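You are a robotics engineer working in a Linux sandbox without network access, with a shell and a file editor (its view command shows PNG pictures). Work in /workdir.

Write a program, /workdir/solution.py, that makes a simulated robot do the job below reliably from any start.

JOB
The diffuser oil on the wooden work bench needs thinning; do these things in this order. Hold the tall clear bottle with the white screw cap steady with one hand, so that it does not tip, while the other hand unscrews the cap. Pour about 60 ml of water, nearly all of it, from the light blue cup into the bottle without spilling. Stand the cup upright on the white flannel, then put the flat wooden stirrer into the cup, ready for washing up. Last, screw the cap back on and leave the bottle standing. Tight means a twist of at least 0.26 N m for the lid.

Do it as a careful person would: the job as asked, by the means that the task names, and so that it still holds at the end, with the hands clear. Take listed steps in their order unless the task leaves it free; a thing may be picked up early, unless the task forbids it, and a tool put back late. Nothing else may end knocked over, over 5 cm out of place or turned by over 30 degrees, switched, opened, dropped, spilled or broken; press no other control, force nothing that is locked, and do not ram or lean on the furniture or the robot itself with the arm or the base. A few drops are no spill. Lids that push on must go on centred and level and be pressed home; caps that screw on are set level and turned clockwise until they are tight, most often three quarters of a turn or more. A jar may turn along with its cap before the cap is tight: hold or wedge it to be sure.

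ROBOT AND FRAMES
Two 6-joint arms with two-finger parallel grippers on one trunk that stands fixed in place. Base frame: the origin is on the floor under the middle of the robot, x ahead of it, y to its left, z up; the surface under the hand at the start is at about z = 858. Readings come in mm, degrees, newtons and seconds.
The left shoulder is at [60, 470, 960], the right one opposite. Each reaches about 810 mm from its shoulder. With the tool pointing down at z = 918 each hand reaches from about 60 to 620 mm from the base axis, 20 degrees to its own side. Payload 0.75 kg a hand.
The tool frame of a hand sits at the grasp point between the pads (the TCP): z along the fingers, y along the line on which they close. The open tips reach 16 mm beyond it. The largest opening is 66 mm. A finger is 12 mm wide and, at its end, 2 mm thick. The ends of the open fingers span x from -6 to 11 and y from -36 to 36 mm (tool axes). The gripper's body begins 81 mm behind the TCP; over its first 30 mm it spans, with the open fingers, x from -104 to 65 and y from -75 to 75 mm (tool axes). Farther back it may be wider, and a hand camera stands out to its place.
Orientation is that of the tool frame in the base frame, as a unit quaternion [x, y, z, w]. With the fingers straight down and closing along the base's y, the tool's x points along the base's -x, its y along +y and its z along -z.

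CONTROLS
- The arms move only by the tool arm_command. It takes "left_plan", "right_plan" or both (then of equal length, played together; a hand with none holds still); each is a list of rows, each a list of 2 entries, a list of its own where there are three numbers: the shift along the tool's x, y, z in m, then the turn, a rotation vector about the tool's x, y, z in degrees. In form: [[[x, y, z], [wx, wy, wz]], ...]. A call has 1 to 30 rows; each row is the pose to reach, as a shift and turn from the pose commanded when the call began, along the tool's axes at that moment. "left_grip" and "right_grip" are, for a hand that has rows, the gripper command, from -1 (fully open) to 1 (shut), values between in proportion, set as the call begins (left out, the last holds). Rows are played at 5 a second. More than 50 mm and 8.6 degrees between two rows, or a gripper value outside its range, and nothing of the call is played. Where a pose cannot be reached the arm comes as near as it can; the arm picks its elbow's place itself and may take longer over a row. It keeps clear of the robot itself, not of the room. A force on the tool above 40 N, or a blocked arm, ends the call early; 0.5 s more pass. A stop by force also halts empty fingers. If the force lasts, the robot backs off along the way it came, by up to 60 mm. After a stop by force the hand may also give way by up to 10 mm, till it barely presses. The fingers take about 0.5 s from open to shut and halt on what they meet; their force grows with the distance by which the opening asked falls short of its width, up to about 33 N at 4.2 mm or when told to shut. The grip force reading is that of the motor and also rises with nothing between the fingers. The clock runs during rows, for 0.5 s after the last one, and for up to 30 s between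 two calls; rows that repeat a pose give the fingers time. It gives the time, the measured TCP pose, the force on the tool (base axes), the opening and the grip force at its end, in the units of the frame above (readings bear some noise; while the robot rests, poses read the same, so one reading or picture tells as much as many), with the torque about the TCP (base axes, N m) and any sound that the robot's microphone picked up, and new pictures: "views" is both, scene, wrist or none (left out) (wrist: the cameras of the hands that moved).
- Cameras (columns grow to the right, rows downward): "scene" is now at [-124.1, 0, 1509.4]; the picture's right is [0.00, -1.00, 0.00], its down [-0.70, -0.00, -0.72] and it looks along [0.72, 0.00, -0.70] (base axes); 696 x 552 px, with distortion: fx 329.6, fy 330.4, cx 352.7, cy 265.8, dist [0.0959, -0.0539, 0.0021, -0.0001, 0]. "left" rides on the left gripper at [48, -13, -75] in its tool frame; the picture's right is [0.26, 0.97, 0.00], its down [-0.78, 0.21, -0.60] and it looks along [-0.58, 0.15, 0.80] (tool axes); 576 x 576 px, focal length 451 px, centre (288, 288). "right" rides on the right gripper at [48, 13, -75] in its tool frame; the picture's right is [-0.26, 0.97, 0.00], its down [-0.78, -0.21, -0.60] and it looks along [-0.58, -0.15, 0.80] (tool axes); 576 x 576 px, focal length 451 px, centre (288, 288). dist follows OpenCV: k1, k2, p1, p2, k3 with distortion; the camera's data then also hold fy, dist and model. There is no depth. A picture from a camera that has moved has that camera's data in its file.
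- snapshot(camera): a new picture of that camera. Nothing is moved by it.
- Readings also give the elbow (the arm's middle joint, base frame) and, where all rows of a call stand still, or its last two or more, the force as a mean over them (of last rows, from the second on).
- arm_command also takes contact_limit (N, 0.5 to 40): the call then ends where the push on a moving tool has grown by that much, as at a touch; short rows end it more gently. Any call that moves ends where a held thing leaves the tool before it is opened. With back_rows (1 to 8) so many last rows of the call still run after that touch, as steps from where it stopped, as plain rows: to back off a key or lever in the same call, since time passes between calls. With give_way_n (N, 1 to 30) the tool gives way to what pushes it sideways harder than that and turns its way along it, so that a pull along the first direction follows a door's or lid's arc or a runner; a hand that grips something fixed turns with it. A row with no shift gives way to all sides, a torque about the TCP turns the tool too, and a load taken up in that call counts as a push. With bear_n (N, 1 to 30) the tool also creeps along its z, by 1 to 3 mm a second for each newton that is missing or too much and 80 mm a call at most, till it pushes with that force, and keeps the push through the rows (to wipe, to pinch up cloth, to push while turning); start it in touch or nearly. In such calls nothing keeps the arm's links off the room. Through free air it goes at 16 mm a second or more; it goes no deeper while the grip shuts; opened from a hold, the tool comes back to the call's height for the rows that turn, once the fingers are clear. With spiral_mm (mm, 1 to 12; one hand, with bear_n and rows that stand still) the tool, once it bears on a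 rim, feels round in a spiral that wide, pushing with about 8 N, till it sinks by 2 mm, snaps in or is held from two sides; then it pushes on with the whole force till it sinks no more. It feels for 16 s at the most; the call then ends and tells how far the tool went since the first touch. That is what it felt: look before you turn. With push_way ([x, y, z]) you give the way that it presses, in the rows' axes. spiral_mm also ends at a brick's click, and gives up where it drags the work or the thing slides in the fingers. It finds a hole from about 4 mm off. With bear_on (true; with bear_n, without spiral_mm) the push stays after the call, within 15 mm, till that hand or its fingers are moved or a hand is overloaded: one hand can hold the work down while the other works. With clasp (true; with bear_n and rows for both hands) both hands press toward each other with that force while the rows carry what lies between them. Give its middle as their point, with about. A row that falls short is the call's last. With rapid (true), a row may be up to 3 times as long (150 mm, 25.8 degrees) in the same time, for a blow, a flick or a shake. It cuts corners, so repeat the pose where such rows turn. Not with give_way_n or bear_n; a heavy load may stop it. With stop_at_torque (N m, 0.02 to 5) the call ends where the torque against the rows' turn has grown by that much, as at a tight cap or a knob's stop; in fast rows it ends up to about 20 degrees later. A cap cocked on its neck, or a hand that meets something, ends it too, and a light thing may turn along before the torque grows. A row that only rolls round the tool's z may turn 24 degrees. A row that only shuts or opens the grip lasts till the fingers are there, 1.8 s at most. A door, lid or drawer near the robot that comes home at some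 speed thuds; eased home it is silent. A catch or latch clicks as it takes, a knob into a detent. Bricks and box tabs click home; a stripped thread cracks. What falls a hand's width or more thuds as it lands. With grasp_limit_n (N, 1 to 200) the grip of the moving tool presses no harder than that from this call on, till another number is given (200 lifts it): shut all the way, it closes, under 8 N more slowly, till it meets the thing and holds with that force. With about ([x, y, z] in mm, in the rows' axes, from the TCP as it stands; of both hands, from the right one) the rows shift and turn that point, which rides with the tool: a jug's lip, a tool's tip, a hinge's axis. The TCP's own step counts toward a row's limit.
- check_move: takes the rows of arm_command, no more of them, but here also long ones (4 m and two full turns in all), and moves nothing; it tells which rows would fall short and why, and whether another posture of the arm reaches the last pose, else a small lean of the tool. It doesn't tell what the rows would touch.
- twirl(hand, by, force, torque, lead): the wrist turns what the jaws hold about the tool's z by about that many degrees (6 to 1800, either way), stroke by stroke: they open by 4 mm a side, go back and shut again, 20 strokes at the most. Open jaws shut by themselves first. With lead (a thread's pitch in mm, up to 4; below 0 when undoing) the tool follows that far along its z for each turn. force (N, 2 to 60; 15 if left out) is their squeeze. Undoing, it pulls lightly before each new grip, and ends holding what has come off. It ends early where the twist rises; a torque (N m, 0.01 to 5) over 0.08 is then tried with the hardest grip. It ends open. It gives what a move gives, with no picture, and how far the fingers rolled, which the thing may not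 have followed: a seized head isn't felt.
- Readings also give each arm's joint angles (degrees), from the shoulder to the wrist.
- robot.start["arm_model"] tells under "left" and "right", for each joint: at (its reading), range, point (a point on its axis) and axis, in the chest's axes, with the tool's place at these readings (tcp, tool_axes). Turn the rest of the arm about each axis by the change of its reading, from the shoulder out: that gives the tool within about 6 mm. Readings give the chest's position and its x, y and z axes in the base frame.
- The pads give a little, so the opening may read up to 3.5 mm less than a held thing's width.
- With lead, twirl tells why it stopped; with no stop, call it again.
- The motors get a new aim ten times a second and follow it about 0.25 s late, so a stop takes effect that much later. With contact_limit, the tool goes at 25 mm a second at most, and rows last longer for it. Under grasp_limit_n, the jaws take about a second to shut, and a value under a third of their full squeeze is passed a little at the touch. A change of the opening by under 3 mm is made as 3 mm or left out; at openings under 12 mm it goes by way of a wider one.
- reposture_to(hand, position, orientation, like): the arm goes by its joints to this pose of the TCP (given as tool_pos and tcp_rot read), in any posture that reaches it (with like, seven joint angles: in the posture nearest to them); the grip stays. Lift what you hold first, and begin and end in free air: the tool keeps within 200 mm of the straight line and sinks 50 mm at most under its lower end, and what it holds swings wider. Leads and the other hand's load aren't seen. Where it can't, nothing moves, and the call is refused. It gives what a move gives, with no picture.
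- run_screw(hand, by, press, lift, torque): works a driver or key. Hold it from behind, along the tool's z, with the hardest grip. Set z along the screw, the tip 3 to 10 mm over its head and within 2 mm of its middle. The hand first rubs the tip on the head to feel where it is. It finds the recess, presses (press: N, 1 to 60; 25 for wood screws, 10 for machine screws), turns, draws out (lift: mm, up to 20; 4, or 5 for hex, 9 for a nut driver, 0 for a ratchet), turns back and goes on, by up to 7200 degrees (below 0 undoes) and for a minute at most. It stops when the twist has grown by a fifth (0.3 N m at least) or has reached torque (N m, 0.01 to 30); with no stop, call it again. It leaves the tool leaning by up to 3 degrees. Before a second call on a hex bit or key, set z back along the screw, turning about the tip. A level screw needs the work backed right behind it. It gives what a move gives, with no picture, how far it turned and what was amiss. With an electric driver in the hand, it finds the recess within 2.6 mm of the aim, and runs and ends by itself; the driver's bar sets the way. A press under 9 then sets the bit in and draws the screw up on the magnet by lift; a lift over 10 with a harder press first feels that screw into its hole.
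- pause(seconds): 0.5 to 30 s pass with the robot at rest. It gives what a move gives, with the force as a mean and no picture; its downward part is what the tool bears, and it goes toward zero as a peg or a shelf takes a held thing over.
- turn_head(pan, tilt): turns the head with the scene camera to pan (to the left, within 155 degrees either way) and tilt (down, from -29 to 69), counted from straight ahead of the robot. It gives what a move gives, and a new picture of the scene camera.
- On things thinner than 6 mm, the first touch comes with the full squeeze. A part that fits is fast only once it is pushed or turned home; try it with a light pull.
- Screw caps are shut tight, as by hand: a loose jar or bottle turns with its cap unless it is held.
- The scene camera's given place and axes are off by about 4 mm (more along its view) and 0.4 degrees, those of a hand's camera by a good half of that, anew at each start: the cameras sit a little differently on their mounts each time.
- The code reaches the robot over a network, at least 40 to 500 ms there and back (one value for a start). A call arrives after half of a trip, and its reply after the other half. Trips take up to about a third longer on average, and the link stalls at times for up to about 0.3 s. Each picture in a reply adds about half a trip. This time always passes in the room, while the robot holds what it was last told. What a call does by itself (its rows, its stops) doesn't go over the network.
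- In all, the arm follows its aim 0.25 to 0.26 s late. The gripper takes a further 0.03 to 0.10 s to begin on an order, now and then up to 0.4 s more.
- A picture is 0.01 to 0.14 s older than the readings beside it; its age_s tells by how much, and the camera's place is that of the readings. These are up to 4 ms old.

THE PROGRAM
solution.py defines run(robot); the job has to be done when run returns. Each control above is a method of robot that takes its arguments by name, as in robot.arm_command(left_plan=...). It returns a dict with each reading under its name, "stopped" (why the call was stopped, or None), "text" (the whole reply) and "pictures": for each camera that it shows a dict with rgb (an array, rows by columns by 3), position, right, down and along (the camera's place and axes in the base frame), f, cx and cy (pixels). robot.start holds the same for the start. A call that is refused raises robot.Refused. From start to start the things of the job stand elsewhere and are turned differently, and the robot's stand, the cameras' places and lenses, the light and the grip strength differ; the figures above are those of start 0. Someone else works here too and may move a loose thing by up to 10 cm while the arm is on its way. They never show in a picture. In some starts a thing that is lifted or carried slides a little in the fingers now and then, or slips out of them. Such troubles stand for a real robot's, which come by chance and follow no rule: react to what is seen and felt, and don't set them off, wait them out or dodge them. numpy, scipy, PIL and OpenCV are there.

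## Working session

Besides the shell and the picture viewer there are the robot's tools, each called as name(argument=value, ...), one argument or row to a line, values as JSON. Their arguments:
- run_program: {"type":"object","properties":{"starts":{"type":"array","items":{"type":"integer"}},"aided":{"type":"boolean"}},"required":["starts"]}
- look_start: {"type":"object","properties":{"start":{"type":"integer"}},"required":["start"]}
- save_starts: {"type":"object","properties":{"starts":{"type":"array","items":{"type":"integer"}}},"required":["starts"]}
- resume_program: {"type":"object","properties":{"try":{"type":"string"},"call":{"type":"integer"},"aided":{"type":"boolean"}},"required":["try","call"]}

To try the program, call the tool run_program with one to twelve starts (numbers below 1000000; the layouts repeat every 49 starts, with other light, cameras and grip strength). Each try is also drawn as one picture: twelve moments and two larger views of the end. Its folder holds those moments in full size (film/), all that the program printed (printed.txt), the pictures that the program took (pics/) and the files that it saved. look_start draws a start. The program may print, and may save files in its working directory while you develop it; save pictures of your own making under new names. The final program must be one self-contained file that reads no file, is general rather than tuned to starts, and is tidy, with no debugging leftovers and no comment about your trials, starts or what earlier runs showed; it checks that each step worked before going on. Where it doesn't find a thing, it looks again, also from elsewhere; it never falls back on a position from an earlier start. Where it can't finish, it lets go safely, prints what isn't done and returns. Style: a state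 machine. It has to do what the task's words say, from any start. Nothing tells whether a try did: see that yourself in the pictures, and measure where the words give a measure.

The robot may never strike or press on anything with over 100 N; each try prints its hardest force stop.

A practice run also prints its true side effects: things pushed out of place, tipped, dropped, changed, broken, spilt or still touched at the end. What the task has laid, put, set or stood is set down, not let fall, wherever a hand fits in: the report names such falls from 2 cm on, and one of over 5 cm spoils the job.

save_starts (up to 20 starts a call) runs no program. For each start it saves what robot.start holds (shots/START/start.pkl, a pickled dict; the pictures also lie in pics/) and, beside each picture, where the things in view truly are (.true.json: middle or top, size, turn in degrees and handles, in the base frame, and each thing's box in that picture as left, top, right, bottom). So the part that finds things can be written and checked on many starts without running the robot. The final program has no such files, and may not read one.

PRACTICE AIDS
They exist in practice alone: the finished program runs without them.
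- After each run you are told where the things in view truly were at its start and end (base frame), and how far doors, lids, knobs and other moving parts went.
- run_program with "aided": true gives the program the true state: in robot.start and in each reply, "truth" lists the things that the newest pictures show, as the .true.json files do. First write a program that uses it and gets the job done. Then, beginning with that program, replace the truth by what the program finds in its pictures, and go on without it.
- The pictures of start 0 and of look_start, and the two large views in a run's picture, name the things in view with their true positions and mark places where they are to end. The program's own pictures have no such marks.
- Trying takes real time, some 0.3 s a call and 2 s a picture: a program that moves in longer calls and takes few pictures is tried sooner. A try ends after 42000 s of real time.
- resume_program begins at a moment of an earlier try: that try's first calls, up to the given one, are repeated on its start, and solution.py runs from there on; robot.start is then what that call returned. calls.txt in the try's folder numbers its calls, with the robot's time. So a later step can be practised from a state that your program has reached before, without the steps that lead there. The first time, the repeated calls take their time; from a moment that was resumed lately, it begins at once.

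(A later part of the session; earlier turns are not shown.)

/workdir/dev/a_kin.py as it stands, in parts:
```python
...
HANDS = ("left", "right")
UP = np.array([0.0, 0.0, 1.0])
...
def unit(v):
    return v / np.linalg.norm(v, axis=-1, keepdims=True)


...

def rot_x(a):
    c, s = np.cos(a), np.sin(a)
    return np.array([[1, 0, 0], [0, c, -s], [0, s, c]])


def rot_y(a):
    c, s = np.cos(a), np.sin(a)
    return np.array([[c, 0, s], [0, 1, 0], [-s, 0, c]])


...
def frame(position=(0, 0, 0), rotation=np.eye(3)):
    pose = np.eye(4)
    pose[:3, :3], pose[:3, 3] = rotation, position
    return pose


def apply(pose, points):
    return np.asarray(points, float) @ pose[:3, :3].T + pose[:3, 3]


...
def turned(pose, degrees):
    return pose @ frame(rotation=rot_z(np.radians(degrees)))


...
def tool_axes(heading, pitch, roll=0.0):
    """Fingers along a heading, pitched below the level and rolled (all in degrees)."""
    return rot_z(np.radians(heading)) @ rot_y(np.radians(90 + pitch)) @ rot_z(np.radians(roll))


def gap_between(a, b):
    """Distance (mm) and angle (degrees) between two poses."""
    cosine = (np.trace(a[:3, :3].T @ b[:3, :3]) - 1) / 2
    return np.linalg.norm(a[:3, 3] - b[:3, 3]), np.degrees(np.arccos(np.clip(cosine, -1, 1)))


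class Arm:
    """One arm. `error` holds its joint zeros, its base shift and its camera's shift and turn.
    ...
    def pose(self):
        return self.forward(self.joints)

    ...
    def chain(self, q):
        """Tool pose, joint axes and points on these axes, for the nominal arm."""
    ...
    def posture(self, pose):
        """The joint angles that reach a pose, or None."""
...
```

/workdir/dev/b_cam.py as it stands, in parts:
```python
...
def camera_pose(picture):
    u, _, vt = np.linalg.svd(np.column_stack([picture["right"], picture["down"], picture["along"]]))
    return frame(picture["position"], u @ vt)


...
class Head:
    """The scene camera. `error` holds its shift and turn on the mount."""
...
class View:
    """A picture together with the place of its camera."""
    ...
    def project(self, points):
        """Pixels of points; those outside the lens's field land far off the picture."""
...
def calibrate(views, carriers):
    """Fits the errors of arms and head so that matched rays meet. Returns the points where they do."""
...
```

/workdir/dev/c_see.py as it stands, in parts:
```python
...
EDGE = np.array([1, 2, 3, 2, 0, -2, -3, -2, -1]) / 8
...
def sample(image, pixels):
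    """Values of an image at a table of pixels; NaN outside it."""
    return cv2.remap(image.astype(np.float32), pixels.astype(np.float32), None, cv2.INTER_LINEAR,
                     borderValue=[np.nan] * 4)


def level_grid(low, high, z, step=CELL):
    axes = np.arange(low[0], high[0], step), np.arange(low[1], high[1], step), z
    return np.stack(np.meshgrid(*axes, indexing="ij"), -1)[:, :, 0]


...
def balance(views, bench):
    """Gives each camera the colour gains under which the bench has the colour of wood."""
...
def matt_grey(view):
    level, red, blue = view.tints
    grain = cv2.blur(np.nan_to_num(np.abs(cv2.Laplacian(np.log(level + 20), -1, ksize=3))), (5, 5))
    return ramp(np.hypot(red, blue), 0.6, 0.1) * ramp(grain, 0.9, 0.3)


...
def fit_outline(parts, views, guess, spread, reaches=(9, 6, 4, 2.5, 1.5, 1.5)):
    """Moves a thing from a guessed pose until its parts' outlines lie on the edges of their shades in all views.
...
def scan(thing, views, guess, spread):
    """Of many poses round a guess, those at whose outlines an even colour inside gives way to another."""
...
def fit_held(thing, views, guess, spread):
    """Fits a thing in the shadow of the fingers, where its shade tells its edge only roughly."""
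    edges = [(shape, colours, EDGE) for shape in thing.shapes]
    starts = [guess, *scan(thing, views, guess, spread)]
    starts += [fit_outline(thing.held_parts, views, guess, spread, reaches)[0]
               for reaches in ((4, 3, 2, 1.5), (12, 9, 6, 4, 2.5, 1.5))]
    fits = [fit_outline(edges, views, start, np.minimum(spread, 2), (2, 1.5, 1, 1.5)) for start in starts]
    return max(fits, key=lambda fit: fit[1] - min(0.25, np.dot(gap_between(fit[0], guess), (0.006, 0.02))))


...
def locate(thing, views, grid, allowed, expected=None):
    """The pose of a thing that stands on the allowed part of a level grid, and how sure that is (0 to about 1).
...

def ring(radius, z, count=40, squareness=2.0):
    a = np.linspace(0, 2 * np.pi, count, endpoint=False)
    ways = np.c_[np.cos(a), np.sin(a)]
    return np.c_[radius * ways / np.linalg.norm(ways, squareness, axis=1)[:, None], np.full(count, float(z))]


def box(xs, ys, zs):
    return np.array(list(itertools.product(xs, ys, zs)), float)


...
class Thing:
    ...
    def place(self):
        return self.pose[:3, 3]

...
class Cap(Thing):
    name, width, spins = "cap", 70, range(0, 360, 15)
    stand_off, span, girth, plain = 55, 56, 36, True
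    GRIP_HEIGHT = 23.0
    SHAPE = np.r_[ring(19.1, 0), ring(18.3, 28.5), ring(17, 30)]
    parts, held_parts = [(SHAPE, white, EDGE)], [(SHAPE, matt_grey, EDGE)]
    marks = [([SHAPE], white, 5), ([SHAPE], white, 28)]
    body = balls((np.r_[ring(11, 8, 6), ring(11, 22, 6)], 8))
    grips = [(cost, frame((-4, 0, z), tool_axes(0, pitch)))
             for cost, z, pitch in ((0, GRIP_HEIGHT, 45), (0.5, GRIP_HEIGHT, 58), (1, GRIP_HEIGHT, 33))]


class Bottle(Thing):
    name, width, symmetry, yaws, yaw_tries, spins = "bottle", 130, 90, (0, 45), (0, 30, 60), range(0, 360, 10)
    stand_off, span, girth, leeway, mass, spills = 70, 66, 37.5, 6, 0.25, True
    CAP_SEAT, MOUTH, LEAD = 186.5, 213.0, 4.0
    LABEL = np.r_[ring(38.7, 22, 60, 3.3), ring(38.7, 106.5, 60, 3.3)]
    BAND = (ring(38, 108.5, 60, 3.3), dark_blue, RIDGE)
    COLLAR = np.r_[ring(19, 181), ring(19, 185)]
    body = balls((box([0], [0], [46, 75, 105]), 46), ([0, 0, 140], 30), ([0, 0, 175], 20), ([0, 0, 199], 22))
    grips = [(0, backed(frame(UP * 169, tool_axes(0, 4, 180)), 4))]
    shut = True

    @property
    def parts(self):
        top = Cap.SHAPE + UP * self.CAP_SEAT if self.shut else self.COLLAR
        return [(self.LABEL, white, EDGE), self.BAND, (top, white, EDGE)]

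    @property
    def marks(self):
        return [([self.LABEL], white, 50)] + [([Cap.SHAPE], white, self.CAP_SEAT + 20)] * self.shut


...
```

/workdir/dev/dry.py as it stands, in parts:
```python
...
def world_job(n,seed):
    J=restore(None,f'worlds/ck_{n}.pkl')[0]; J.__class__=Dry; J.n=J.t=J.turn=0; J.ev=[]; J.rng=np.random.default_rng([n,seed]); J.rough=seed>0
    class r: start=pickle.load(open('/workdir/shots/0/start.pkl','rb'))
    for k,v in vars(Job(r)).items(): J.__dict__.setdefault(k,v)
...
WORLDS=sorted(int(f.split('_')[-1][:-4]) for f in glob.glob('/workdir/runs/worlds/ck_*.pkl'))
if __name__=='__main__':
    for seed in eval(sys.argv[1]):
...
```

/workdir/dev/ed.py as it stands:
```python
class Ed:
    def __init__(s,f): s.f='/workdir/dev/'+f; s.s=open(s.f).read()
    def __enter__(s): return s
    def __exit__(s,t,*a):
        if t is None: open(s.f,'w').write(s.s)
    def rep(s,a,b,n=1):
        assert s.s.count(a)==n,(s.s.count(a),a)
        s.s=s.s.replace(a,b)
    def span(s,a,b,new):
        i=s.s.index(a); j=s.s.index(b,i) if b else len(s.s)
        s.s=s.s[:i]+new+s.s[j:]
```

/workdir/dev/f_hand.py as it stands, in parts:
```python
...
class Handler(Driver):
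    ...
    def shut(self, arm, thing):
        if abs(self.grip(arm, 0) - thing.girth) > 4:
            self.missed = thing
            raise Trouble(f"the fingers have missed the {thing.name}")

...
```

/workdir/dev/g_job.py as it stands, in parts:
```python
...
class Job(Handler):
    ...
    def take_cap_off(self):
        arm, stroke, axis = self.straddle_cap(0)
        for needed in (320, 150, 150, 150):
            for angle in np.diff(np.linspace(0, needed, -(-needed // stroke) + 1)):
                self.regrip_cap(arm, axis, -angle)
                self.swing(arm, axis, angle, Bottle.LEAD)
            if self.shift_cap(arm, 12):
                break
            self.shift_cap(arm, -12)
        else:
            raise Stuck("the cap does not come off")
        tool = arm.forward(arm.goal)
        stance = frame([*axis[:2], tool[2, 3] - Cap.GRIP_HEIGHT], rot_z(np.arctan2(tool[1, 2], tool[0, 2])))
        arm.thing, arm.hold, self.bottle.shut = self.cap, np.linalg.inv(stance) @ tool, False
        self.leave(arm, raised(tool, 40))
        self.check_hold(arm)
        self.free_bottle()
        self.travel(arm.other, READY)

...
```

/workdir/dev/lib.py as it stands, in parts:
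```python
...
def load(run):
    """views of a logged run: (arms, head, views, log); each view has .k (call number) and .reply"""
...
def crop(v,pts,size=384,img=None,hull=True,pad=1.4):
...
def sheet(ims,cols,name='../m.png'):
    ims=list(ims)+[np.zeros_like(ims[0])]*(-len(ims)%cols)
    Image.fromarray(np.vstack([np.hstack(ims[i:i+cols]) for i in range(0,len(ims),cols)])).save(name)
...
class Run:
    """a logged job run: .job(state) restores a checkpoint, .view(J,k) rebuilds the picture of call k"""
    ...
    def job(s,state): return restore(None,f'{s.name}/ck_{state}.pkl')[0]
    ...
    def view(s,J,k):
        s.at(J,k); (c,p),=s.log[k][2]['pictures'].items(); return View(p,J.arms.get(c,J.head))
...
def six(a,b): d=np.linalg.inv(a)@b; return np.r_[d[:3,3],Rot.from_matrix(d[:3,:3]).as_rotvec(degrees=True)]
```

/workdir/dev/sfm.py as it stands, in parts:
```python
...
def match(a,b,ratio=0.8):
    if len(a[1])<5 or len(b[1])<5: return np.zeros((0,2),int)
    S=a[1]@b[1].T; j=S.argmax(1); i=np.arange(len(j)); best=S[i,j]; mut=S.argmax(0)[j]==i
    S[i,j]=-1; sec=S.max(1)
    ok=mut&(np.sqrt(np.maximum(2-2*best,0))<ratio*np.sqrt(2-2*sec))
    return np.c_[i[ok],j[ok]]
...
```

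```bash
cd /workdir/dev; cat > t40.py <<'EOF'
from lib import *
R=Run('042_start498'); J=R.job('set_cap_on')
v=R.view(J,181); a=v.carrier
p,s=fit_held(J.cap,[v],a.pose@np.linalg.inv(Cap.grips[0][1]),[5,.2,5,.3,3,.3]); hold=np.linalg.inv(p)@a.pose; print(hold[:3,3],s)
v=R.view(J,194); guess=a.pose@np.linalg.inv(hold); thing=J.cap; views=[v]; spread=[5,.2,5,.3,3,.3]
edges = [(shape, colours, EDGE) for shape in thing.shapes]
starts = [guess, *scan(thing, views, guess, spread)]
starts += [fit_outline(thing.held_parts, views, guess, spread, reaches)[0] for reaches in ((4, 3, 2, 1.5), (12, 9, 6, 4, 2.5, 1.5))]
for st in starts:
    f=fit_outline(edges, views, st, np.minimum(spread, 2), (2, 1.5, 1, 1.5)); print(six(guess,st),six(guess,f[0]),round(f[1],2))
for re in ((1.5,),(1,1.5),(.7,.7,1.5),(1,1,1,1.5)):
  for sp in (2,.3):
    f=fit_outline(edges, views, guess, np.minimum(spread, sp), re); print(re,sp,six(guess,f[0]),round(f[1],2))
sheet([crop(v,apply(guess,Cap.SHAPE),500),crop(v,apply(guess,Cap.SHAPE),500,matt_grey(v))],2)
EOF
python t40.py
```

```text
[-3.6 -0.1 22.6] 0.7552340446262185
[-0.  0. -0. -0.  0. -0.] [-0.3  0.  -0.1 -0.1  0.2 -0. ] 0.54
[ 3.8 -0.3 -3.9 -0.6  4.   0. ] [ 1.5 -0.2 -3.5 -0.3  7.4 -0. ] 0.64
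[ 2.7 -0.1 -4.5 -0.4  6.1  0.3] [ 1.3 -0.2 -3.4 -0.   7.7  0.3] 0.65
[ 8.  -0.2 -5.2  0.5  1.3 -0.3] [ 3.1 -0.1 -4.   0.7  6.1 -0.3] 0.66
[ 3.7  0.  -4.   0.1  5.8 -0.6] [ 1.3 -0.  -3.4  0.5  7.6 -0.6] 0.69
[ 3.7 -0.2 -3.9 -0.5  2.8  0.1] [ 1.7 -0.2 -3.6 -0.1  7.2  0. ] 0.66
[ 5.6 -0.3 -4.2  0.3  2.4  0.5] [ 2.2 -0.3 -3.7  0.5  6.9  0.5] 0.63
[ 0.8 -0.1 -0.3  0.1 -0.8 -0. ] [-0.1 -0.  -0.1 -0.  -0.1 -0. ] 0.52
[-9.1 -0.7  1.1  0.3 12.3 -0.1] [-10.   -0.7   0.7   0.2  14.6  -0. ] 0.41
(1.5,) 2 [-0.3  0.  -0.  -0.   0.2 -0. ] 0.54
(1.5,) 0.3 [-0.1 -0.  -0.1 -0.  -0.  -0. ] 0.54
(1, 1.5) 2 [-0.3  0.  -0.  -0.1  0.1 -0. ] 0.54
(1, 1.5) 0.3 [-0.1 -0.  -0.1 -0.  -0.  -0. ] 0.53
(0.7, 0.7, 1.5) 2 [-0.3  0.  -0.  -0.1  0.1 -0. ] 0.54
(0.7, 0.7, 1.5) 0.3 [-0.1 -0.  -0.1 -0.  -0.  -0. ] 0.53
(1, 1, 1, 1.5) 2 [-0.4  0.  -0.  -0.   0.2 -0. ] 0.54
(1, 1, 1, 1.5) 0.3 [-0.1  0.  -0.1 -0.  -0.  -0. ] 0.53
```

```bash
cd /workdir; grep bottle runs/041_start43/printed.txt; grep -h "shut.*bottle" runs/04[2]*/say.txt runs/039*/say.txt | awk '{print $5}' | sort -n | tr '\n' ' '; echo; grep -h "fit held cup" runs/042*/say.txt | awk '{print $NF}' | sort -n | tr '\n' ' '; echo; grep -h "fit held cap" runs/042*/say.txt | awk '{print $NF}' | sort -n | tr '\n' ' '; cd dev; ./S 042_start535 126 131;  ./S 042_start535 236 256; ./S 042_start527 195 215
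```

```text
bottle 6 [  2.5  -0.1 168.2] 38.1 [-0.1  0. ] 0.93
bottle 3 [ -0.9  -0.3 168.2] 37.5 [-0.3  0. ] 0.87
bottle 0 [ -5.6   0.4 173.1] 33.5 [0.3 0. ] 0.91
bottle -2 [ -7.4   0.1 169.7] 36.6 [0. 0.] 0.87
bottle -4 [ -9.4   0.2 171.9] 33.5 [-0.1  0. ] 0.89
bottle -6 [ -9.9   0.3 170.2] 35.3 [-0.9  0. ] 0.85
bottle -8 [-12.5   0.8 171.1] 33.8 [0.1 0. ] 0.81
bottle -10 [-15.7   1.1 171.8] 33.2 [2.7 0. ] 0.83
bottle -12 [-17.5   0.7 171.6] 33.2 [2.3 0. ] 0.86
bottle -14 [-17.9   0.1 171.8] 32.9 [0.5 0. ] 0.87
< 33.30 33.60 33.80 33.90 33.90 34.10 34.60 34.60 34.80 35.20 35.30 35.30 35.60 35.70 35.70 35.70 35.70 35.70 35.80 36.20 36.20 36.20 36.30 36.30 36.60 36.60 36.60 36.70 36.80 36.90 37.00 37.00 37.10 37.50 37.80 38.00 38.20 38.40 38.60 
0.73 0.75 0.77 0.78 0.78 0.78 0.79 0.79 0.79 0.80 0.80 0.81 0.82 0.82 0.84 0.84 0.84 0.86 0.87 0.87 0.88 0.89 0.89 0.89 0.89 0.91 0.92 0.92 0.93 0.94 0.94 0.94 
0.52 0.59 0.69 0.70 0.71 0.72 0.73 0.73 0.73 0.76 0.76 0.78 0.82 0.82 0.83 0.84 0.85 0.85 0.87 0.88 0.89 0.89 0.89 0.89 0.89 0.90 0.90 0.91 0.91 0.91 0.91 0.95 -- 042_start535
 130 hanging [ 1.8 1.8 -13.8 0.7 0.4 0.4] 0.96
 130 HOLD pick cup xz [-7.5 54.4] pitch 31 open 59.60
-- 042_start535
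 237 fit held cap [ 1.2 -0.1 -0.6 0. -1.2 0.2] 0.82
 237 HOLD pick cap xz [-4.3 24.4] pitch 46 open 35.80 err [5.5 3.3 4.7] tilt 1 0
 242 locate bottle [454.8 48.5 868.5] 0.96 [-0.1 -0.2 1.4]
 244 fit_near fit [-0.3 -0.9 -0.6 0. -0. -0.3] 0.85 
 246 fit_near fit [ 0.1 -0. -0.8 0. -0. 0.1] 0.81 
 248 shut right bottle 37.00 [ 1.3 0.2 0.4 -0. -0.2 0.2]
 250 fit held cap [ 0.6 -0.2 -3.9 -0.3 3.5 0. ] 0.89
 250 HOLD set_cap_on cap xz [-6.7 27.9] pitch 43 open 35.80 err [4.2 1. 2.9] tilt 3 4
 252 hook True [442.0, 52.0, 1091.0] y-93.0 t16; [451.0, 46.0, 971.0] y-29.0 t0 [451.0, 48.0, 1073.0] y-91.0 t1; [451.0, 47.0
-- 042_start527
 215 locate cup [ 400.8 -369.7 854.9] 0.69 [-0.1 -0. -0.4]
 215 locate bottle [ 392. -167.5 850.7] 0.90 [-0.5 -0.8 -0.9]
 215 locate flannel [ 402.2 -367.4 856. ] 0.68 [-2.4 -1.8 -1.6]
 215 locate cap [ 470.1 -240. 851.9] 0.91 [0.1 0. 0.4]
 215 == set_cap_on 890s
```

```bash
cd /workdir/dev; cat > /tmp/e.py <<'EOF'
from ed import Ed
with Ed('f_hand.py') as e:
    e.rep("- thing.girth) > 4:","- thing.girth) > thing.leeway:")
with Ed('c_see.py') as e:
    e.rep("(0.006, 0.02)","(0.006, 0.025)")
    e.span("    grips = [(cost, frame((-4, 0, z)","\n\nclass Bottle",'''    grips = [(cost, frame(CAP_GRIP, tool_axes(0, pitch))) for cost, pitch in ((0, 45), (0.5, 58), (1, 33))]
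''')
    e.rep("    GRIP_HEIGHT = 23.0\n","")
    e.rep("def ring(radius","CAP_GRIP = (-4.0, 0.0, 23.0)\n\n\ndef ring(radius")
with Ed('g_job.py') as e:
    e.rep("Cap.GRIP_HEIGHT","CAP_GRIP[2]")
EOF
PYTHONPATH=. python /tmp/e.py; cat [a-z]_*.py > /tmp/final.py; awk 'length>120{print FILENAME":"FNR": "length}' /tmp/final.py; python -m pyflakes /tmp/final.py; python -m pycodestyle --max-line-length=120 /tmp/final.py | head; python - <<'EOF'
import re,ast,collections
s=open('/tmp/final.py').read(); t=ast.parse(s)
names=set()
for n in ast.walk(t):
    if isinstance(n,(ast.FunctionDef,ast.ClassDef)): names.add(n.name)
    if isinstance(n,ast.Name) and isinstance(n.ctx,ast.Store): names.add(n.id)
    if isinstance(n,ast.Attribute) and isinstance(n.ctx,ast.Store): names.add(n.attr)
    if isinstance(n,ast.arg): names.add(n.arg)
print([n for n in names if len(re.findall(r'\b'+n+r'\b',s))<2])
L=s.split('\n')
for i,l in enumerate(L):
    if re.match(r'(def|class) |# ---',l) and not (L[i-1]==''==L[i-2] and L[i-3]!='') : print(i,l,repr(L[i-2]))
EOF
grep -n "#" /tmp/final.py
```

```text
['rot_x']
13 # ---------------------------------------------------------------- kinematics 'from scipy.spatial.transform import Rotation as Rot'
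219 def camera_pose(picture): '# ---------------------------------------------------------------- cameras and their calibration'
14:# ---------------------------------------------------------------- kinematics
218:# ---------------------------------------------------------------- cameras and their calibration
404:# ---------------------------------------------------------------- seeing
624:# ---------------------------------------------------------------- the things of the job
764:# ---------------------------------------------------------------- driving the robot
934:# ---------------------------------------------------------------- keeping clear
1127:# ---------------------------------------------------------------- finding, fetching and putting down
1203:    # looking
1338:    # taking
1402:    # putting down
1458:# ---------------------------------------------------------------- the job
1511:    # plans
1584:    # both hands on the bottle
1693:    # checks
1708:    # the states
python3.13: No module named pyflakes
python3.13: No module named pycodestyle
```

```bash
cd /workdir/dev; cat t11.py; ls ../runs/039_start43 ../runs/039_start43/film; ls ../runs/039_start43/pics | grep png | tr '\n' ' '; cat ../runs/039_start43/pics/$(ls ../runs/039_start43/pics | grep json | sed -n 9p); head -c 900 ../runs/039_start43/calls.txt
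```

```text
from lib import *
ims=[]
zs=np.arange(55,100,.2)
for name in sys.argv[1:]:
    R=Run(name); L=open(f'../runs/{name}/say.txt').read().split('\n'); ks=[int(l.split()[0]) for l in L if 'LIP' in l][1::2] or [int(l.split()[0]) for l in L if 'watch_hold' in l][-2:]
    J=R.job('pour'); V=[R.view(J,k) for k in ks]; v=V[0]
    pose,sh=max((fit_outline([Bottle.BAND,(Bottle.COLLAR,white,EDGE),(Bottle.LABEL,white,EDGE)],[v],turned(J.bottle.pose,a),[3,3,1,0,0,6],(6,4,3,2,1.5)) for a in (-12,0,12)),key=lambda f:f[1])
    r=ring(36.5,0,360,3.3); w=apply(pose,r)-pose[:3,3]; i=(unit(w)@unit((pose[:3,3]-v.origin)*[1,1,0])).argmax(); r=np.roll(r,60-i,0)[:120]
    px=v.project(apply(pose,r[None]+UP*zs[::-1,None,None])); A,B=[np.nan_to_num(sample(x.rgb,px)) for x in V]
    d=np.median(np.abs(np.log(A+8)-np.log(B+8)).sum(2),1)[::-1]; d=ndimage.gaussian_filter1d(d,2); on=zs[d>.45*np.percentile(d,90)]
    print(name,on[0].round(1),on[-1].round(1),round((on[-1]-on[0])*5))
    o=(np.hstack([A,B])*1.6).clip(0,255).astype(np.uint8); o[::25,115:125]=255; cv2.putText(o,name[9:],(3,14),0,.5,(255,255,0),1); ims.append(o)
sheet(ims,min(len(ims),6))
../runs/039_start43:
calls.txt
ck_dip_stirrer.pkl
ck_pour.pkl
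ck_return_bottle.pkl
ck_set_cap_on.pkl
ck_stand_cup.pkl
ck_tighten.pkl
ck_unscrew.pkl
film
film.png
fits.pkl
log.pkl
pics
printed.txt
say.txt
solution.py

../runs/039_start43/film:
00_0s.png
01_17s.png
02_58s.png
03_99s.png
04_146s.png
05_186s.png
06_248s.png
07_298s.png
08_378s.png
09_447s.png
10_556s.png
11_585s.png
000_left.png 000_right.png 000_scene.png 001_scene.png 002_scene.png 007_left.png 007_right.png 010_left.png 010_right.png 012_left.png 012_right.png 015_left.png 015_right.png 018_left.png 018_right.png 020_left.png 020_right.png 025_left.png 025_right.png 027_left.png 027_right.png 031_left.png 031_right.png 039_right.png 040_scene.png 042_right.png 045_right.png 052_left.png 077_left.png 083_left.png 096_left.png 097_scene.png 099_left.png 101_left.png 106_left.png 108_left.png 112_right.png 114_right.png 115_scene.png 116_left.png 118_right.png 120_right.png 125_left.png 137_right.png 138_scene.png 140_right.png 142_right.png 146_right.png 150_left.png 151_scene.png 152_right.png 165_right.png 167_scene.png 169_left.png 170_scene.png 173_left.png 175_left.png 184_left.png 188_right.png 190_right.png 191_scene.png 192_left.png 203_right.png 205_scene.png 208_left.png 209_scene.png 212_left.png 214_left.png 218_left.png 223_right.png 224_scene.png 226_right.png 228_right.png 232_left.png 245_left.png {"position": [466.9, -348.1, 1342.2], "right": [0.9748, -0.1743, 0.1395], "down": [0.0139, -0.5759, -0.8174], "along": [0.2227, 0.7987, -0.559], "f": 451.3, "cx": 288.0, "cy": 288.0, "age_s": 0.039}1 1.2 s turn_head
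2 2.9 s turn_head
3 4.0 s reposture_to
4 4.9 s reposture_to
5 9.2 s arm_command
6 10.2 s arm_command
7 16.5 s arm_command
8 17.4 s arm_command
9 20.4 s arm_command
10 21.3 s arm_command
11 25.1 s arm_command
12 26.0 s arm_command
13 31.4 s arm_command
14 32.3 s arm_command
15 36.3 s arm_command
16 37.2 s arm_command
17 42.2 s arm_command
18 46.7 s arm_command
19 47.7 s arm_command
20 51.2 s arm_command
21 52.1 s arm_command
22 58.5 s arm_command
23 59.4 s arm_command
24 63.6 s arm_command
25 90.4 s arm_command
26 91.9 s arm_command
27 97.6 s arm_command
28 97.8 s snapshot
29 99.3 s turn_head
30 102.2 s arm_command
31 102.4 s snapshot
32 104.7 s arm_command
33 104.9 s snapshot
34 106.8 s arm_command
35 108.5 s arm_command
36 112.1 s arm_command
37 113.8 s arm_command
38 116.2 s arm_command
39 116.4 s snapshot
40 118.0 s arm_command
41 121.7 s arm_command
42 123.5 s arm_c
```

```bash
cd /workdir/dev; cat > /tmp/e.py <<'EOF'
from ed import Ed
with Ed('a_kin.py') as e:
    e.span("def rot_x(a)","def rot_y(a)","")
    e.s='''"""Thins the diffuser oil: cap off, water in, cup onto the flannel, stirrer into the cup, cap on tight.

The arms are first calibrated from their own pictures. Things are then found by colour and outline, and measured again
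before each grip and once they are held. `Job` is the state machine; a step that has not worked raises `Trouble`.
Lengths are in mm, and poses are 4 x 4 matrices in the base frame.
"""

'''+e.s
EOF
PYTHONPATH=. python /tmp/e.py; echo "{}" > par.txt; cat [a-z]_*.py > ../solution.py; awk 'length>120' ../solution.py; python dry.py "[1]" "[0,3,7]"; mkdir -p ../bak10; cp [a-z]_*.py ../bak10/
```

```text
ok    0/1  14s sim360 l:bot slide r:bot l:cup slide l:sti mv-bot l:cap r:bot l:bot d0
ok    3/1   4s sim328 mv-bot l:bot l:cup r:cup mv-fla mv-sti r:sti mv-cap r:cap slide l:bot 
trbl  7/1  19s sim461 r:bot mv-bot slide l:cup mv-fla slide r:cup mv-sti l:sti [dip_stirrer: there is no place to put put_aside<fetch] [*] l:bot slide l:sti slide r:sti mv-cap l:cap r:cap slide l:bot d123
```

run_program(
  starts=[1000,1001,1002,1003,1004,1005],
)

```text
start 1000: the program ran to its end; ended at 657 s after 304 calls; force stops 0; side effects: none; picture: runs/043_start1000/film.png
truly, at the start (base frame, mm): diffuser oil bottle middle [515.0, -2.0, 964.0], turned 48.0 degrees; soaking beaker middle [538.0, 236.0, 901.0], turned -22.0 degrees; face flannel middle [545.0, -194.0, 861.0], its own corners [[464.0, -113.0, 861.0], [464.0, -270.0, 861.0], [621.0, -272.0, 861.0], [621.0, -115.0, 861.0]], 100% lying open; wooden stirrer middle [424.0, 357.0, 861.0], turned 106.0 degrees
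truly, at the end (base frame, mm): diffuser oil bottle middle [513.0, -2.0, 964.0], turned 51.0 degrees; soaking beaker middle [540.0, -192.0, 906.0], turned -56.0 degrees; face flannel middle [545.0, -194.0, 861.0], its own corners [[464.0, -113.0, 861.0], [464.0, -270.0, 861.0], [621.0, -272.0, 861.0], [621.0, -115.0, 861.0]], 100% lying open; wooden stirrer middle [518.0, -181.0, 946.0], turned -26.0 degrees
truly, parts that move: stud press lever turns from 0 (shut) to 32 (open) degrees: -0 at the start, -0 to -0 on the way, -0 at the end; electric toothbrush power button slides from 0 (shut) to 3 (open) mm: -0 at the start, -0 to -0 on the way, -0 at the end; battery tester test button slides from 0 (shut) to 3 (open) mm: -0 at the start, -0 to -0 on the way, -0 at the end; stud press ram slides from 0 (shut) to 37 (open) mm: 0 at the start, 0 to 0 on the way, 0 at the end; right bench unit top drawer slides from 0 (shut) to 504 (open) mm: 0 at the start, 0 to 0 on the way, 0 at the end; label printer print button slides from 0 (shut) to 3 (open) mm: -0 at the start, -0 to -0 on the way, -0 at the end; bench cupboard door turns from 0 (shut) to 100 (open) degrees: 0 at the start, 0 to 0 on the way, 0 at the end

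start 1001: the program ran to its end; ended at 621 s after 295 calls; force stops 0; side effects: none; picture: runs/043_start1001/film.png
truly, at the start (base frame, mm): diffuser oil bottle middle [440.0, 75.0, 964.0], turned 90.0 degrees; soaking beaker middle [396.0, 331.0, 900.0], turned -131.0 degrees; face flannel middle [362.0, -256.0, 861.0], its own corners [[285.0, -171.0, 861.0], [277.0, -328.0, 861.0], [434.0, -339.0, 861.0], [442.0, -182.0, 861.0]], 100% lying open; wooden stirrer middle [281.0, 163.0, 861.0], turned 112.0 degrees; stud press lever middle [595.0, -389.0, 1085.0], turned to -0.0 degrees (shut 0.0, open 32.0); leather tab middle [530.0, -427.0, 862.0], turned -103.0 degrees; spare brush head middle [559.0, 500.0, 865.0], turned -101.0 degrees; make-up brush middle [561.0, 374.0, 865.0], turned -79.0 degrees; leather tab middle [532.0, -327.0, 862.0], turned -83.0 degrees; stud press ram middle [661.0, -390.0, 975.0], slid to 0.0 (shut 0.0, open 37.0); sponge middle [619.0, -489.0, 874.0]; lid middle [440.0, 75.0, 1059.0], turned 90.0 degrees; flower brooch middle [592.0, 644.0, 867.0], turned -91.0 degrees
truly, at the end (base frame, mm): diffuser oil bottle middle [437.0, 79.0, 964.0], turned 57.0 degrees; soaking beaker middle [362.0, -247.0, 905.0], turned 121.0 degrees; face flannel middle [362.0, -256.0, 861.0], its own corners [[285.0, -171.0, 861.0], [277.0, -328.0, 861.0], [434.0, -339.0, 861.0], [442.0, -182.0, 861.0]], 100% lying open; wooden stirrer middle [379.0, -266.0, 946.0], turned 132.0 degrees; stud press lever middle [595.0, -389.0, 1085.0], turned to -0.0 degrees (shut 0.0, open 32.0); leather tab middle [530.0, -427.0, 862.0], turned -103.0 degrees; spare brush head middle [559.0, 500.0, 865.0], turned -101.0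 degrees; lid middle [437.0, 79.0, 1059.0], turned 89.0 degrees
truly, parts that move: stud press lever turns from 0 (shut) to 32 (open) degrees: -0 at the start, -0 to -0 on the way, -0 at the end; stud press ram slides from 0 (shut) to 37 (open) mm: 0 at the start, 0 to 0 on the way, 0 at the end; hot towel cabinet door turns from 0 (shut) to 88 (open) degrees: 0 at the start, 0 to 0 on the way, 0 at the end; label printer print button slides from 0 (shut) to 3 (open) mm: -0 at the start, -0 to -0 on the way, -0 at the end; electric toothbrush power button slides from 0 (shut) to 3 (open) mm: -0 at the start, -0 to -0 on the way, -0 at the end; battery charger switch slides from 0 (shut) to 14 (open) mm: 0 at the start, 0 to 0 on the way, 0 at the end; battery tester test button slides from 0 (shut) to 3 (open) mm: -0 at the start, -0 to -0 on the way, -0 at the end; bench cupboard door turns from 0 (shut) to 100 (open) degrees: 0 at the start, 0 to 0 on the way, 0 at the end

start 1002: the program ran to its end; ended at 572 s after 264 calls; force stops 0; side effects: none; picture: runs/043_start1002/film.png
truly, at the start (base frame, mm): diffuser oil bottle middle [446.0, -64.0, 959.0], turned -44.0 degrees; soaking beaker middle [426.0, 230.0, 895.0], turned 110.0 degrees; face flannel middle [351.0, -332.0, 856.0], its own corners [[274.0, -247.0, 856.0], [267.0, -404.0, 856.0], [424.0, -414.0, 856.0], [431.0, -257.0, 855.0]], 100% lying open; wooden stirrer middle [266.0, 174.0, 855.0], turned 67.0 degrees; stud press lever middle [585.0, -462.0, 1080.0], turned to -0.0 degrees (shut 0.0, open 32.0); leather tab middle [521.0, -502.0, 857.0], turned -103.0 degrees; leather tab middle [522.0, -402.0, 857.0], turned -83.0 degrees; spare brush head middle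 [543.0, 425.0, 860.0], turned -101.0 degrees; stud press ram middle [651.0, -463.0, 970.0], slid to 0.0 (shut 0.0, open 37.0); signet ring middle [554.0, 622.0, 863.0], turned -71.0 degrees; flower brooch middle [575.0, 570.0, 862.0], turned -91.0 degrees; make-up brush middle [546.0, 300.0, 860.0], turned -79.0 degrees; label roll middle [554.0, -292.0, 868.0], turned -91.0 degrees; sponge middle [610.0, -563.0, 869.0]; trinket dish middle [576.0, 628.0, 861.0], turned -91.0 degrees; lid middle [446.0, -64.0, 1054.0], turned -44.0 degrees
truly, at the end (base frame, mm): diffuser oil bottle middle [441.0, -69.0, 959.0], turned -69.0 degrees; soaking beaker middle [352.0, -329.0, 900.0], turned 33.0 degrees; face flannel middle [351.0, -332.0, 856.0], its own corners [[274.0, -247.0, 856.0], [267.0, -404.0, 856.0], [424.0, -414.0, 856.0], [431.0, -257.0, 855.0]], 100% lying open; wooden stirrer middle [366.0, -350.0, 941.0], turned 123.0 degrees; stud press lever middle [585.0, -462.0, 1080.0], turned to -0.0 degrees (shut 0.0, open 32.0); leather tab middle [521.0, -502.0, 857.0], turned -103.0 degrees; leather tab middle [522.0, -402.0, 857.0], turned -83.0 degrees; stud press ram middle [651.0, -463.0, 970.0], slid to 0.0 (shut 0.0, open 37.0); spare brush head middle [543.0, 425.0, 860.0], turned -101.0 degrees
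truly, parts that move: stud press lever turns from 0 (shut) to 32 (open) degrees: -0 at the start, -0 to -0 on the way, -0 at the end; stud press ram slides from 0 (shut) to 37 (open) mm: 0 at the start, 0 to 0 on the way, 0 at the end; hot towel cabinet door turns from 0 (shut) to 88 (open) degrees: 0 at the start, 0 to 0 on the way, 0 at the end; label printer print button slides from 0 (shut) to 3 (open) mm: -0 at the start, -0 to -0 on the way, -0 at the end; electric toothbrush power button slides from 0 (shut) to 3 (open) mm: -0 at the start, -0 to -0 on the way, -0 at the end; battery charger switch slides from 0 (shut) to 14 (open) mm: 0 at the start, 0 to 0 on the way, 0 at the end; ultraviolet steriliser start button slides from 0 (shut) to 3 (open) mm: -0 at the start, -0 to -0 on the way, -0 at the end; battery tester test button slides from 0 (shut) to 3 (open) mm: -0 at the start, -0 to -0 on the way, -0 at the end

start 1003: the program ran to its end; ended at 630 s after 271 calls; force stops 0; side effects: none; picture: runs/043_start1003/film.png
truly, at the start (base frame, mm): diffuser oil bottle middle [467.0, -23.0, 965.0], turned 85.0 degrees; soaking beaker middle [474.0, 208.0, 901.0], turned 125.0 degrees; face flannel middle [446.0, -175.0, 861.0], its own corners [[365.0, -94.0, 861.0], [366.0, -252.0, 861.0], [523.0, -253.0, 861.0], [522.0, -95.0, 861.0]], 100% lying open; wooden stirrer middle [359.0, 372.0, 861.0], turned -124.0 degrees; make-up brush middle [606.0, 467.0, 865.0], turned -76.0 degrees; spare brush head middle [596.0, 592.0, 865.0], turned -98.0 degrees; stud press lever middle [687.0, -292.0, 1086.0], turned to -0.0 degrees (shut 0.0, open 32.0)
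truly, at the end (base frame, mm): diffuser oil bottle middle [468.0, -34.0, 965.0], turned 62.0 degrees; soaking beaker middle [426.0, -175.0, 906.0], turned 80.0 degrees; face flannel middle [446.0, -175.0, 861.0], its own corners [[365.0, -94.0, 861.0], [366.0, -252.0, 861.0], [523.0, -253.0, 861.0], [522.0, -95.0, 861.0]], 100% lying open; wooden stirrer middle [406.0, -159.0, 946.0], turned -37.0 degrees
truly, parts that move: stud press lever turns from 0 (shut) to 32 (open) degrees: -0 at the start, -0 to -0 on the way, -0 at the end; stud press ram slides from 0 (shut) to 37 (open) mm: 0 at the start, 0 to 0 on the way, 0 at the end; hot towel cabinet door turns from 0 (shut) to 88 (open) degrees: 0 at the start, 0 to 0 on the way, 0 at the end; electric toothbrush power button slides from 0 (shut) to 3 (open) mm: -0 at the start, -0 to -0 on the way, -0 at the end; battery tester test button slides from 0 (shut) to 3 (open) mm: -0 at the start, -0 to -0 on the way, -0 at the end; label printer print button slides from 0 (shut) to 3 (open) mm: -0 at the start, -0 to -0 on the way, -0 at the end; right bench unit top drawer slides from 0 (shut) to 504 (open) mm: 0 at the start, 0 to 0 on the way, 0 at the end; hot towel cabinet switch slides from 0 (shut) to 14 (open) mm: 0 at the start, 0 to 0 on the way, 0 at the end

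start 1004: the program ran to its end; ended at 619 s after 273 calls; force stops 0; side effects: none; picture: runs/043_start1004/film.png
truly, at the start (base frame, mm): diffuser oil bottle middle [466.0, -11.0, 958.0], turned 17.0 degrees; soaking beaker middle [390.0, 380.0, 894.0], turned 26.0 degrees; face flannel middle [379.0, -163.0, 855.0], its own corners [[299.0, -82.0, 855.0], [298.0, -239.0, 855.0], [455.0, -243.0, 855.0], [456.0, -85.0, 855.0]], 100% lying open; wooden stirrer middle [262.0, 212.0, 855.0], turned -78.0 degrees; stud press lever middle [618.0, -285.0, 1079.0], turned to -0.0 degrees (shut 0.0, open 32.0); make-up brush middle [551.0, 475.0, 859.0], turned -77.0 degrees; spare brush head middle [543.0, 600.0, 859.0], turned -99.0 degrees; leather tab middle [555.0, -327.0, 856.0], turned -101.0 degrees; rechargeable battery middle [570.0, 328.0, 863.0], turned -89.0 degrees; rechargeable battery middle [570.0, 300.0, 863.0], turned -89.0 degrees; battery tray middle [571.0, 284.0, 858.0], turned -89.0 degrees; rechargeable battery middle [571.0, 268.0, 863.0], turned -89.0 degrees
truly, at the end (base frame, mm): diffuser oil bottle middle [466.0, -15.0, 958.0], turned 19.0 degrees; soaking beaker middle [380.0, -163.0, 899.0], turned -67.0 degrees; face flannel middle [379.0, -163.0, 855.0], its own corners [[299.0, -82.0, 855.0], [298.0, -239.0, 855.0], [455.0, -243.0, 855.0], [456.0, -85.0, 855.0]], 100% lying open; wooden stirrer middle [364.0, -142.0, 940.0], turned -53.0 degrees; stud press lever middle [618.0, -285.0, 1079.0], turned to -0.0 degrees (shut 0.0, open 32.0); make-up brush middle [551.0, 475.0, 859.0], turned -77.0 degrees
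truly, parts that move: stud press lever turns from 0 (shut) to 32 (open) degrees: -0 at the start, -0 to -0 on the way, -0 at the end; hot towel cabinet door turns from 0 (shut) to 88 (open) degrees: 0 at the start, 0 to 0 on the way, 0 at the end; stud press ram slides from 0 (shut) to 37 (open) mm: 0 at the start, 0 to 0 on the way, 0 at the end; hot towel cabinet switch slides from 0 (shut) to 14 (open) mm: 0 at the start, 0 to 0 on the way, 0 at the end; electric toothbrush power button slides from 0 (shut) to 3 (open) mm: -0 at the start, -0 to -0 on the way, -0 at the end; label printer print button slides from 0 (shut) to 3 (open) mm: -0 at the start, -0 to -0 on the way, -0 at the end; battery tester test button slides from 0 (shut) to 3 (open) mm: -0 at the start, -0 to -0 on the way, -0 at the end; right bench unit top drawer slides from 0 (shut) to 504 (open) mm: 0 at the start, 0 to 0 on the way, 0 at the end
Trouble in putting the stirrer into the cup: the stirrer is not in front of the fingers

start 1005: the program ran to its end; ended at 734 s after 349 calls; force stops 0; side effects: none; picture: runs/043_start1005/film.png
truly, at the start (base frame, mm): diffuser oil bottle middle [547.0, -57.0, 970.0], turned -143.0 degrees; soaking beaker middle [500.0, 128.0, 906.0], turned 52.0 degrees; face flannel middle [417.0, -265.0, 867.0], its own corners [[350.0, -172.0, 867.0], [326.0, -328.0, 867.0], [481.0, -354.0, 867.0], [505.0, -199.0, 867.0]], 100% lying open; wooden stirrer middle [404.0, 301.0, 867.0], turned -67.0 degrees; stud press lever middle [636.0, -420.0, 1091.0], turned to -0.0 degrees (shut 0.0, open 32.0); leather tab middle [568.0, -452.0, 868.0], turned -109.0 degrees; leather tab middle [580.0, -353.0, 868.0], turned -89.0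 degrees; stud press ram middle [702.0, -428.0, 981.0], slid to 0.0 (shut 0.0, open 37.0); sponge middle [650.0, -522.0, 880.0]
truly, at the end (base frame, mm): diffuser oil bottle middle [546.0, -57.0, 970.0], turned -61.0 degrees; soaking beaker middle [414.0, -266.0, 911.0], turned -4.0 degrees; face flannel middle [417.0, -265.0, 867.0], its own corners [[350.0, -172.0, 867.0], [326.0, -328.0, 867.0], [481.0, -354.0, 867.0], [505.0, -199.0, 867.0]], 100% lying open; wooden stirrer middle [433.0, -283.0, 952.0], turned 137.0 degrees; stud press lever middle [636.0, -420.0, 1091.0], turned to -0.0 degrees (shut 0.0, open 32.0); leather tab middle [568.0, -452.0, 868.0], turned -109.0 degrees
truly, parts that move: stud press lever turns from 0 (shut) to 32 (open) degrees: -0 at the start, -0 to -0 on the way, -0 at the end; stud press ram slides from 0 (shut) to 37 (open) mm: 0 at the start, 0 to 0 on the way, 0 at the end; hot towel cabinet door turns from 0 (shut) to 88 (open) degrees: 0 at the start, 0 to 0 on the way, 0 at the end; electric toothbrush power button slides from 0 (shut) to 3 (open) mm: -0 at the start, -0 to -0 on the way, -0 at the end; battery tester test button slides from 0 (shut) to 3 (open) mm: -0 at the start, -0 to -0 on the way, -0 at the end; right bench unit top drawer slides from 0 (shut) to 504 (open) mm: 0 at the start, 0 to 0 on the way, 0 at the end; left bench unit top drawer slides from 0 (shut) to 504 (open) mm: 0 at the start, 0 to 0 on the way, 0 at the end; bench cupboard door turns from 0 (shut) to 100 (open) degrees: 0 at the start, 0 to 0 on the way, 0 at the end
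Trouble in putting the stirrer into the cup: the stirrer is not in front of the fingers
```

```bash
cd /workdir/dev; cat > t41.py <<'EOF'
# level of the liquid before and after the pour, from a try's pics/ folder
from lib import *
import json
from multiprocessing import Pool
START=pickle.load(open('/workdir/shots/0/start.pkl','rb'))
zs=np.arange(55,100,.2)
def views_of(name):
    arms={h:Arm(h,START) for h in HANDS}; head=Head(); V=[]
    for f in sorted(glob.glob(f'../runs/{name}/pics/*.png')):
        k,c=os.path.basename(f)[:-4].split('_'); p=json.load(open(f[:-4]+'.json')); p['rgb']=np.asarray(Image.open(f).convert('RGB'))
        if c!='scene':
            a=arms[c]
            if k=='000': a.mount=np.linalg.inv(a.chain(a.read)[0])@camera_pose(p)
            q=a.posture(camera_pose(p)@np.linalg.inv(a.mount))
            if q is None: continue
            a.read=q
        v=View(p,arms.get(c,head)); v.k=int(k); v.cam=c; v.nom=camera_pose(p); V.append(v)
    X=calibrate(V[3:23],[*arms.values(),head]); z=np.percentile(X[(abs(X[:,0]-500)<300)&(abs(X[:,2]-858)<30),2],20)
    for v in V: v.place()
    balance(V[3:23],z); return V,z
def f(name):
    V,z=views_of(name)
    i=next(i for i in range(25,len(V)-1) if V[i].cam==V[i+1].cam!='scene' and max(gap_between(V[i].nom,V[i+1].nom))<1)
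    b=Bottle(); b.shut=False; W=[v for v in V[i-8:i] if v.cam in(V[i].cam,'scene')][-3:]
    pose,_=locate(b,W,level_grid((250,-500),(650,400),z),True); v=V[i]
    pose,sh=max((fit_outline(b.parts,[v],turned(pose,a),[3,3,1,0,0,6],(6,4,3,2,1.5)) for a in (-12,0,12)),key=lambda f:f[1])
    r=ring(36.5,0,360,3.3); w=apply(pose,r)-pose[:3,3]; j=(unit(w)@unit((pose[:3,3]-v.origin)*[1,1,0])).argmax(); r=np.roll(r,60-j,0)[:120]
    px=v.project(apply(pose,r[None]+UP*zs[::-1,None,None])); A,B=[np.nan_to_num(sample(x.rgb,px)) for x in V[i:i+2]]
    o=(np.hstack([A,B])*1.6).clip(0,255).astype(np.uint8); o[::25,115:125]=255; cv2.putText(o,name[9:],(3,14),0,.5,(255,255,0),1)
    return np.vstack([o,crop(V[i+1],apply(pose,box([-40,40],[-40,40],[80,250])),240,hull=False,pad=1.)])
if __name__=='__main__':
    with Pool(2) as p: ims=p.map(f,sys.argv[1:],1)
    sheet(ims,min(len(ims),6))
EOF
time python t41.py 043_start100{0,1,2,3,4,5}
```

```text
real	0m30.149s
user	0m55.059s
sys	0m2.222s
```

View /workdir/m.png

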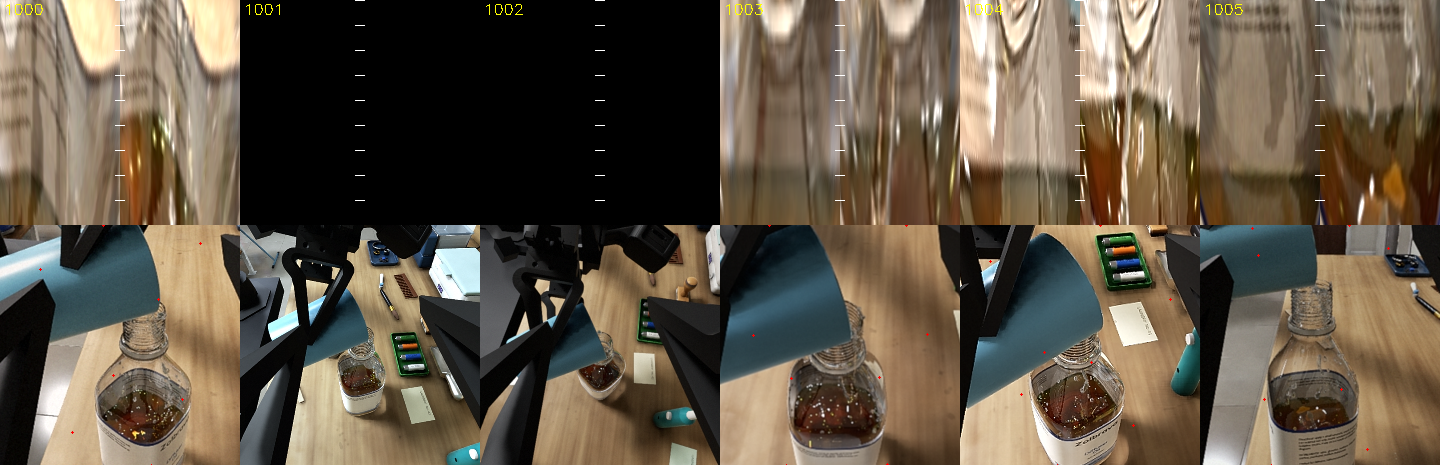

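View /workdir/runs/043_start1005/film.png

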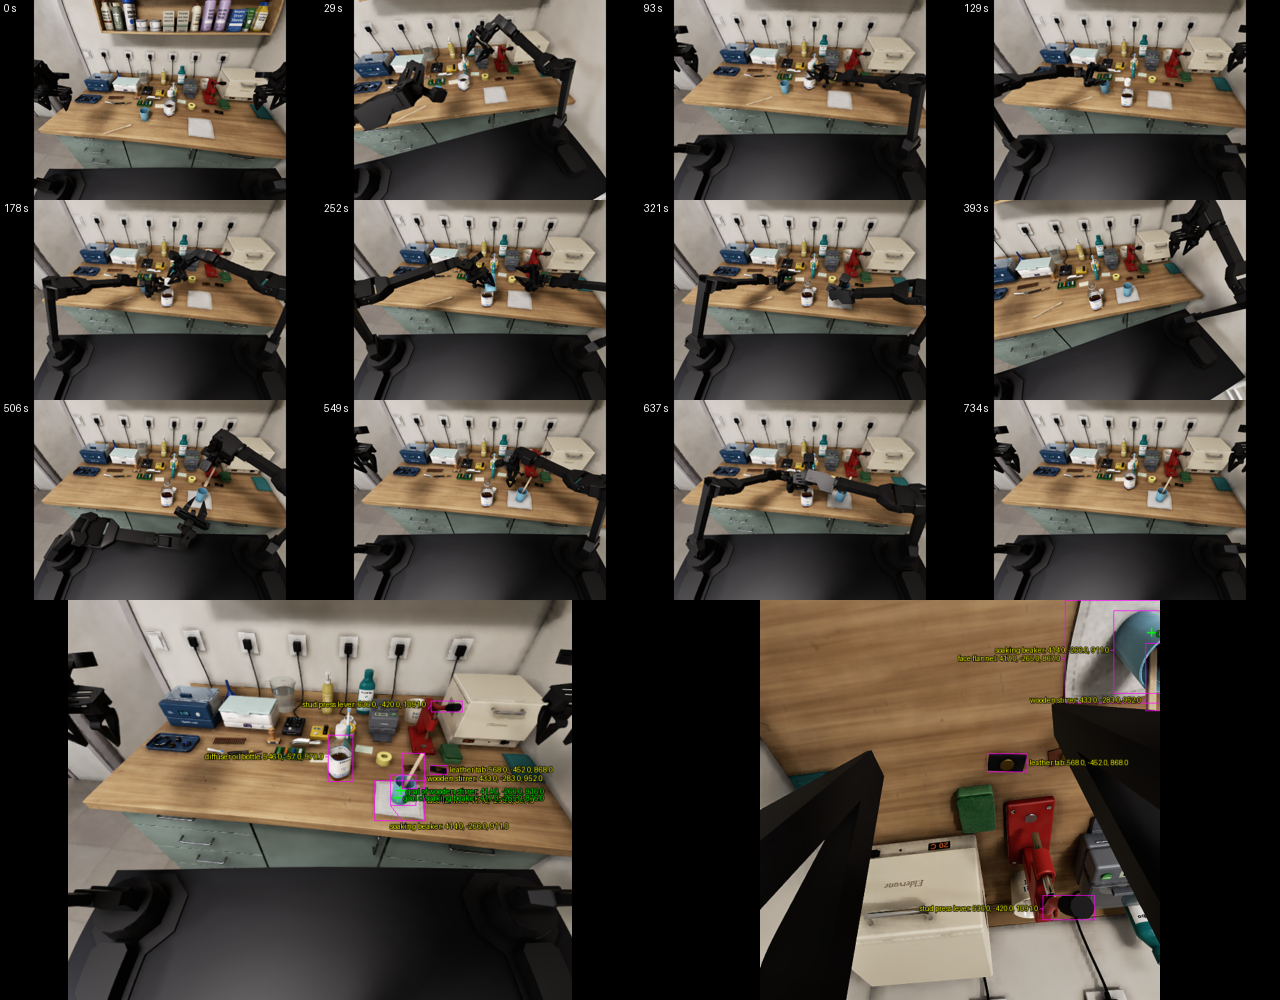

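```bash
cd /workdir/dev; cat > /tmp/e.py <<'EOF'
from ed import Ed
with Ed('t41.py') as e:
    e.span("def f(name):","if __name__",'''def strip(v,pose,b):
    pose,sh=max((fit_outline(b.parts,[v],turned(pose,a),[5,5,1,0,0,8],(12,9,6,4,3,2,1.5)) for a in range(-45,45,15)),key=lambda f:f[1])
    r=ring(36.5,0,360,3.3); w=apply(pose,r)-pose[:3,3]; j=(unit(w)@unit((pose[:3,3]-v.origin)*[1,1,0])).argmax(); r=np.roll(r,60-j,0)[:120]
    return v.project(apply(pose,r[None]+UP*zs[::-1,None,None]))
def f(name):
    V,z=views_of(name)
    i=next(i for i in range(25,len(V)-1) if V[i].cam==V[i+1].cam!='scene' and max(gap_between(V[i].nom,V[i+1].nom))<1)
    b=Bottle(); b.shut=False; W=[v for v in V[i-8:i] if v.cam in(V[i].cam,'scene')][-3:]; v=V[i]
    def aim(v,h): return v.origin+v.pose[:3,2]*(z+h-v.origin[2])/v.pose[2,2]
    c=aim(v,190); g=level_grid(c-200,c+200,z); pose,_=locate(b,W,g,np.linalg.norm((g-c)[...,:2],axis=2)<30)
    px=strip(v,pose,b); S=[np.nan_to_num(sample(x.rgb,px)) for x in V[i:i+2]]
    late=min((u for u in V[i+10:] if u.cam!='scene'),key=lambda u:np.linalg.norm((aim(u,123)-c)[:2])); S.append(np.nan_to_num(sample(late.rgb,strip(late,pose,b))))
    o=(np.hstack(S)*1.6).clip(0,255).astype(np.uint8); o[::25,115:125]=o[::25,235:245]=255; cv2.putText(o,name[9:],(3,14),0,.5,(255,255,0),1)
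    return o
''')
    e.rep("min(len(ims),6)","min(len(ims),3)")
EOF
PYTHONPATH=. python /tmp/e.py; python t41.py 043_start100{0,1,2,3,4,5}
```

```text
(no output)
```

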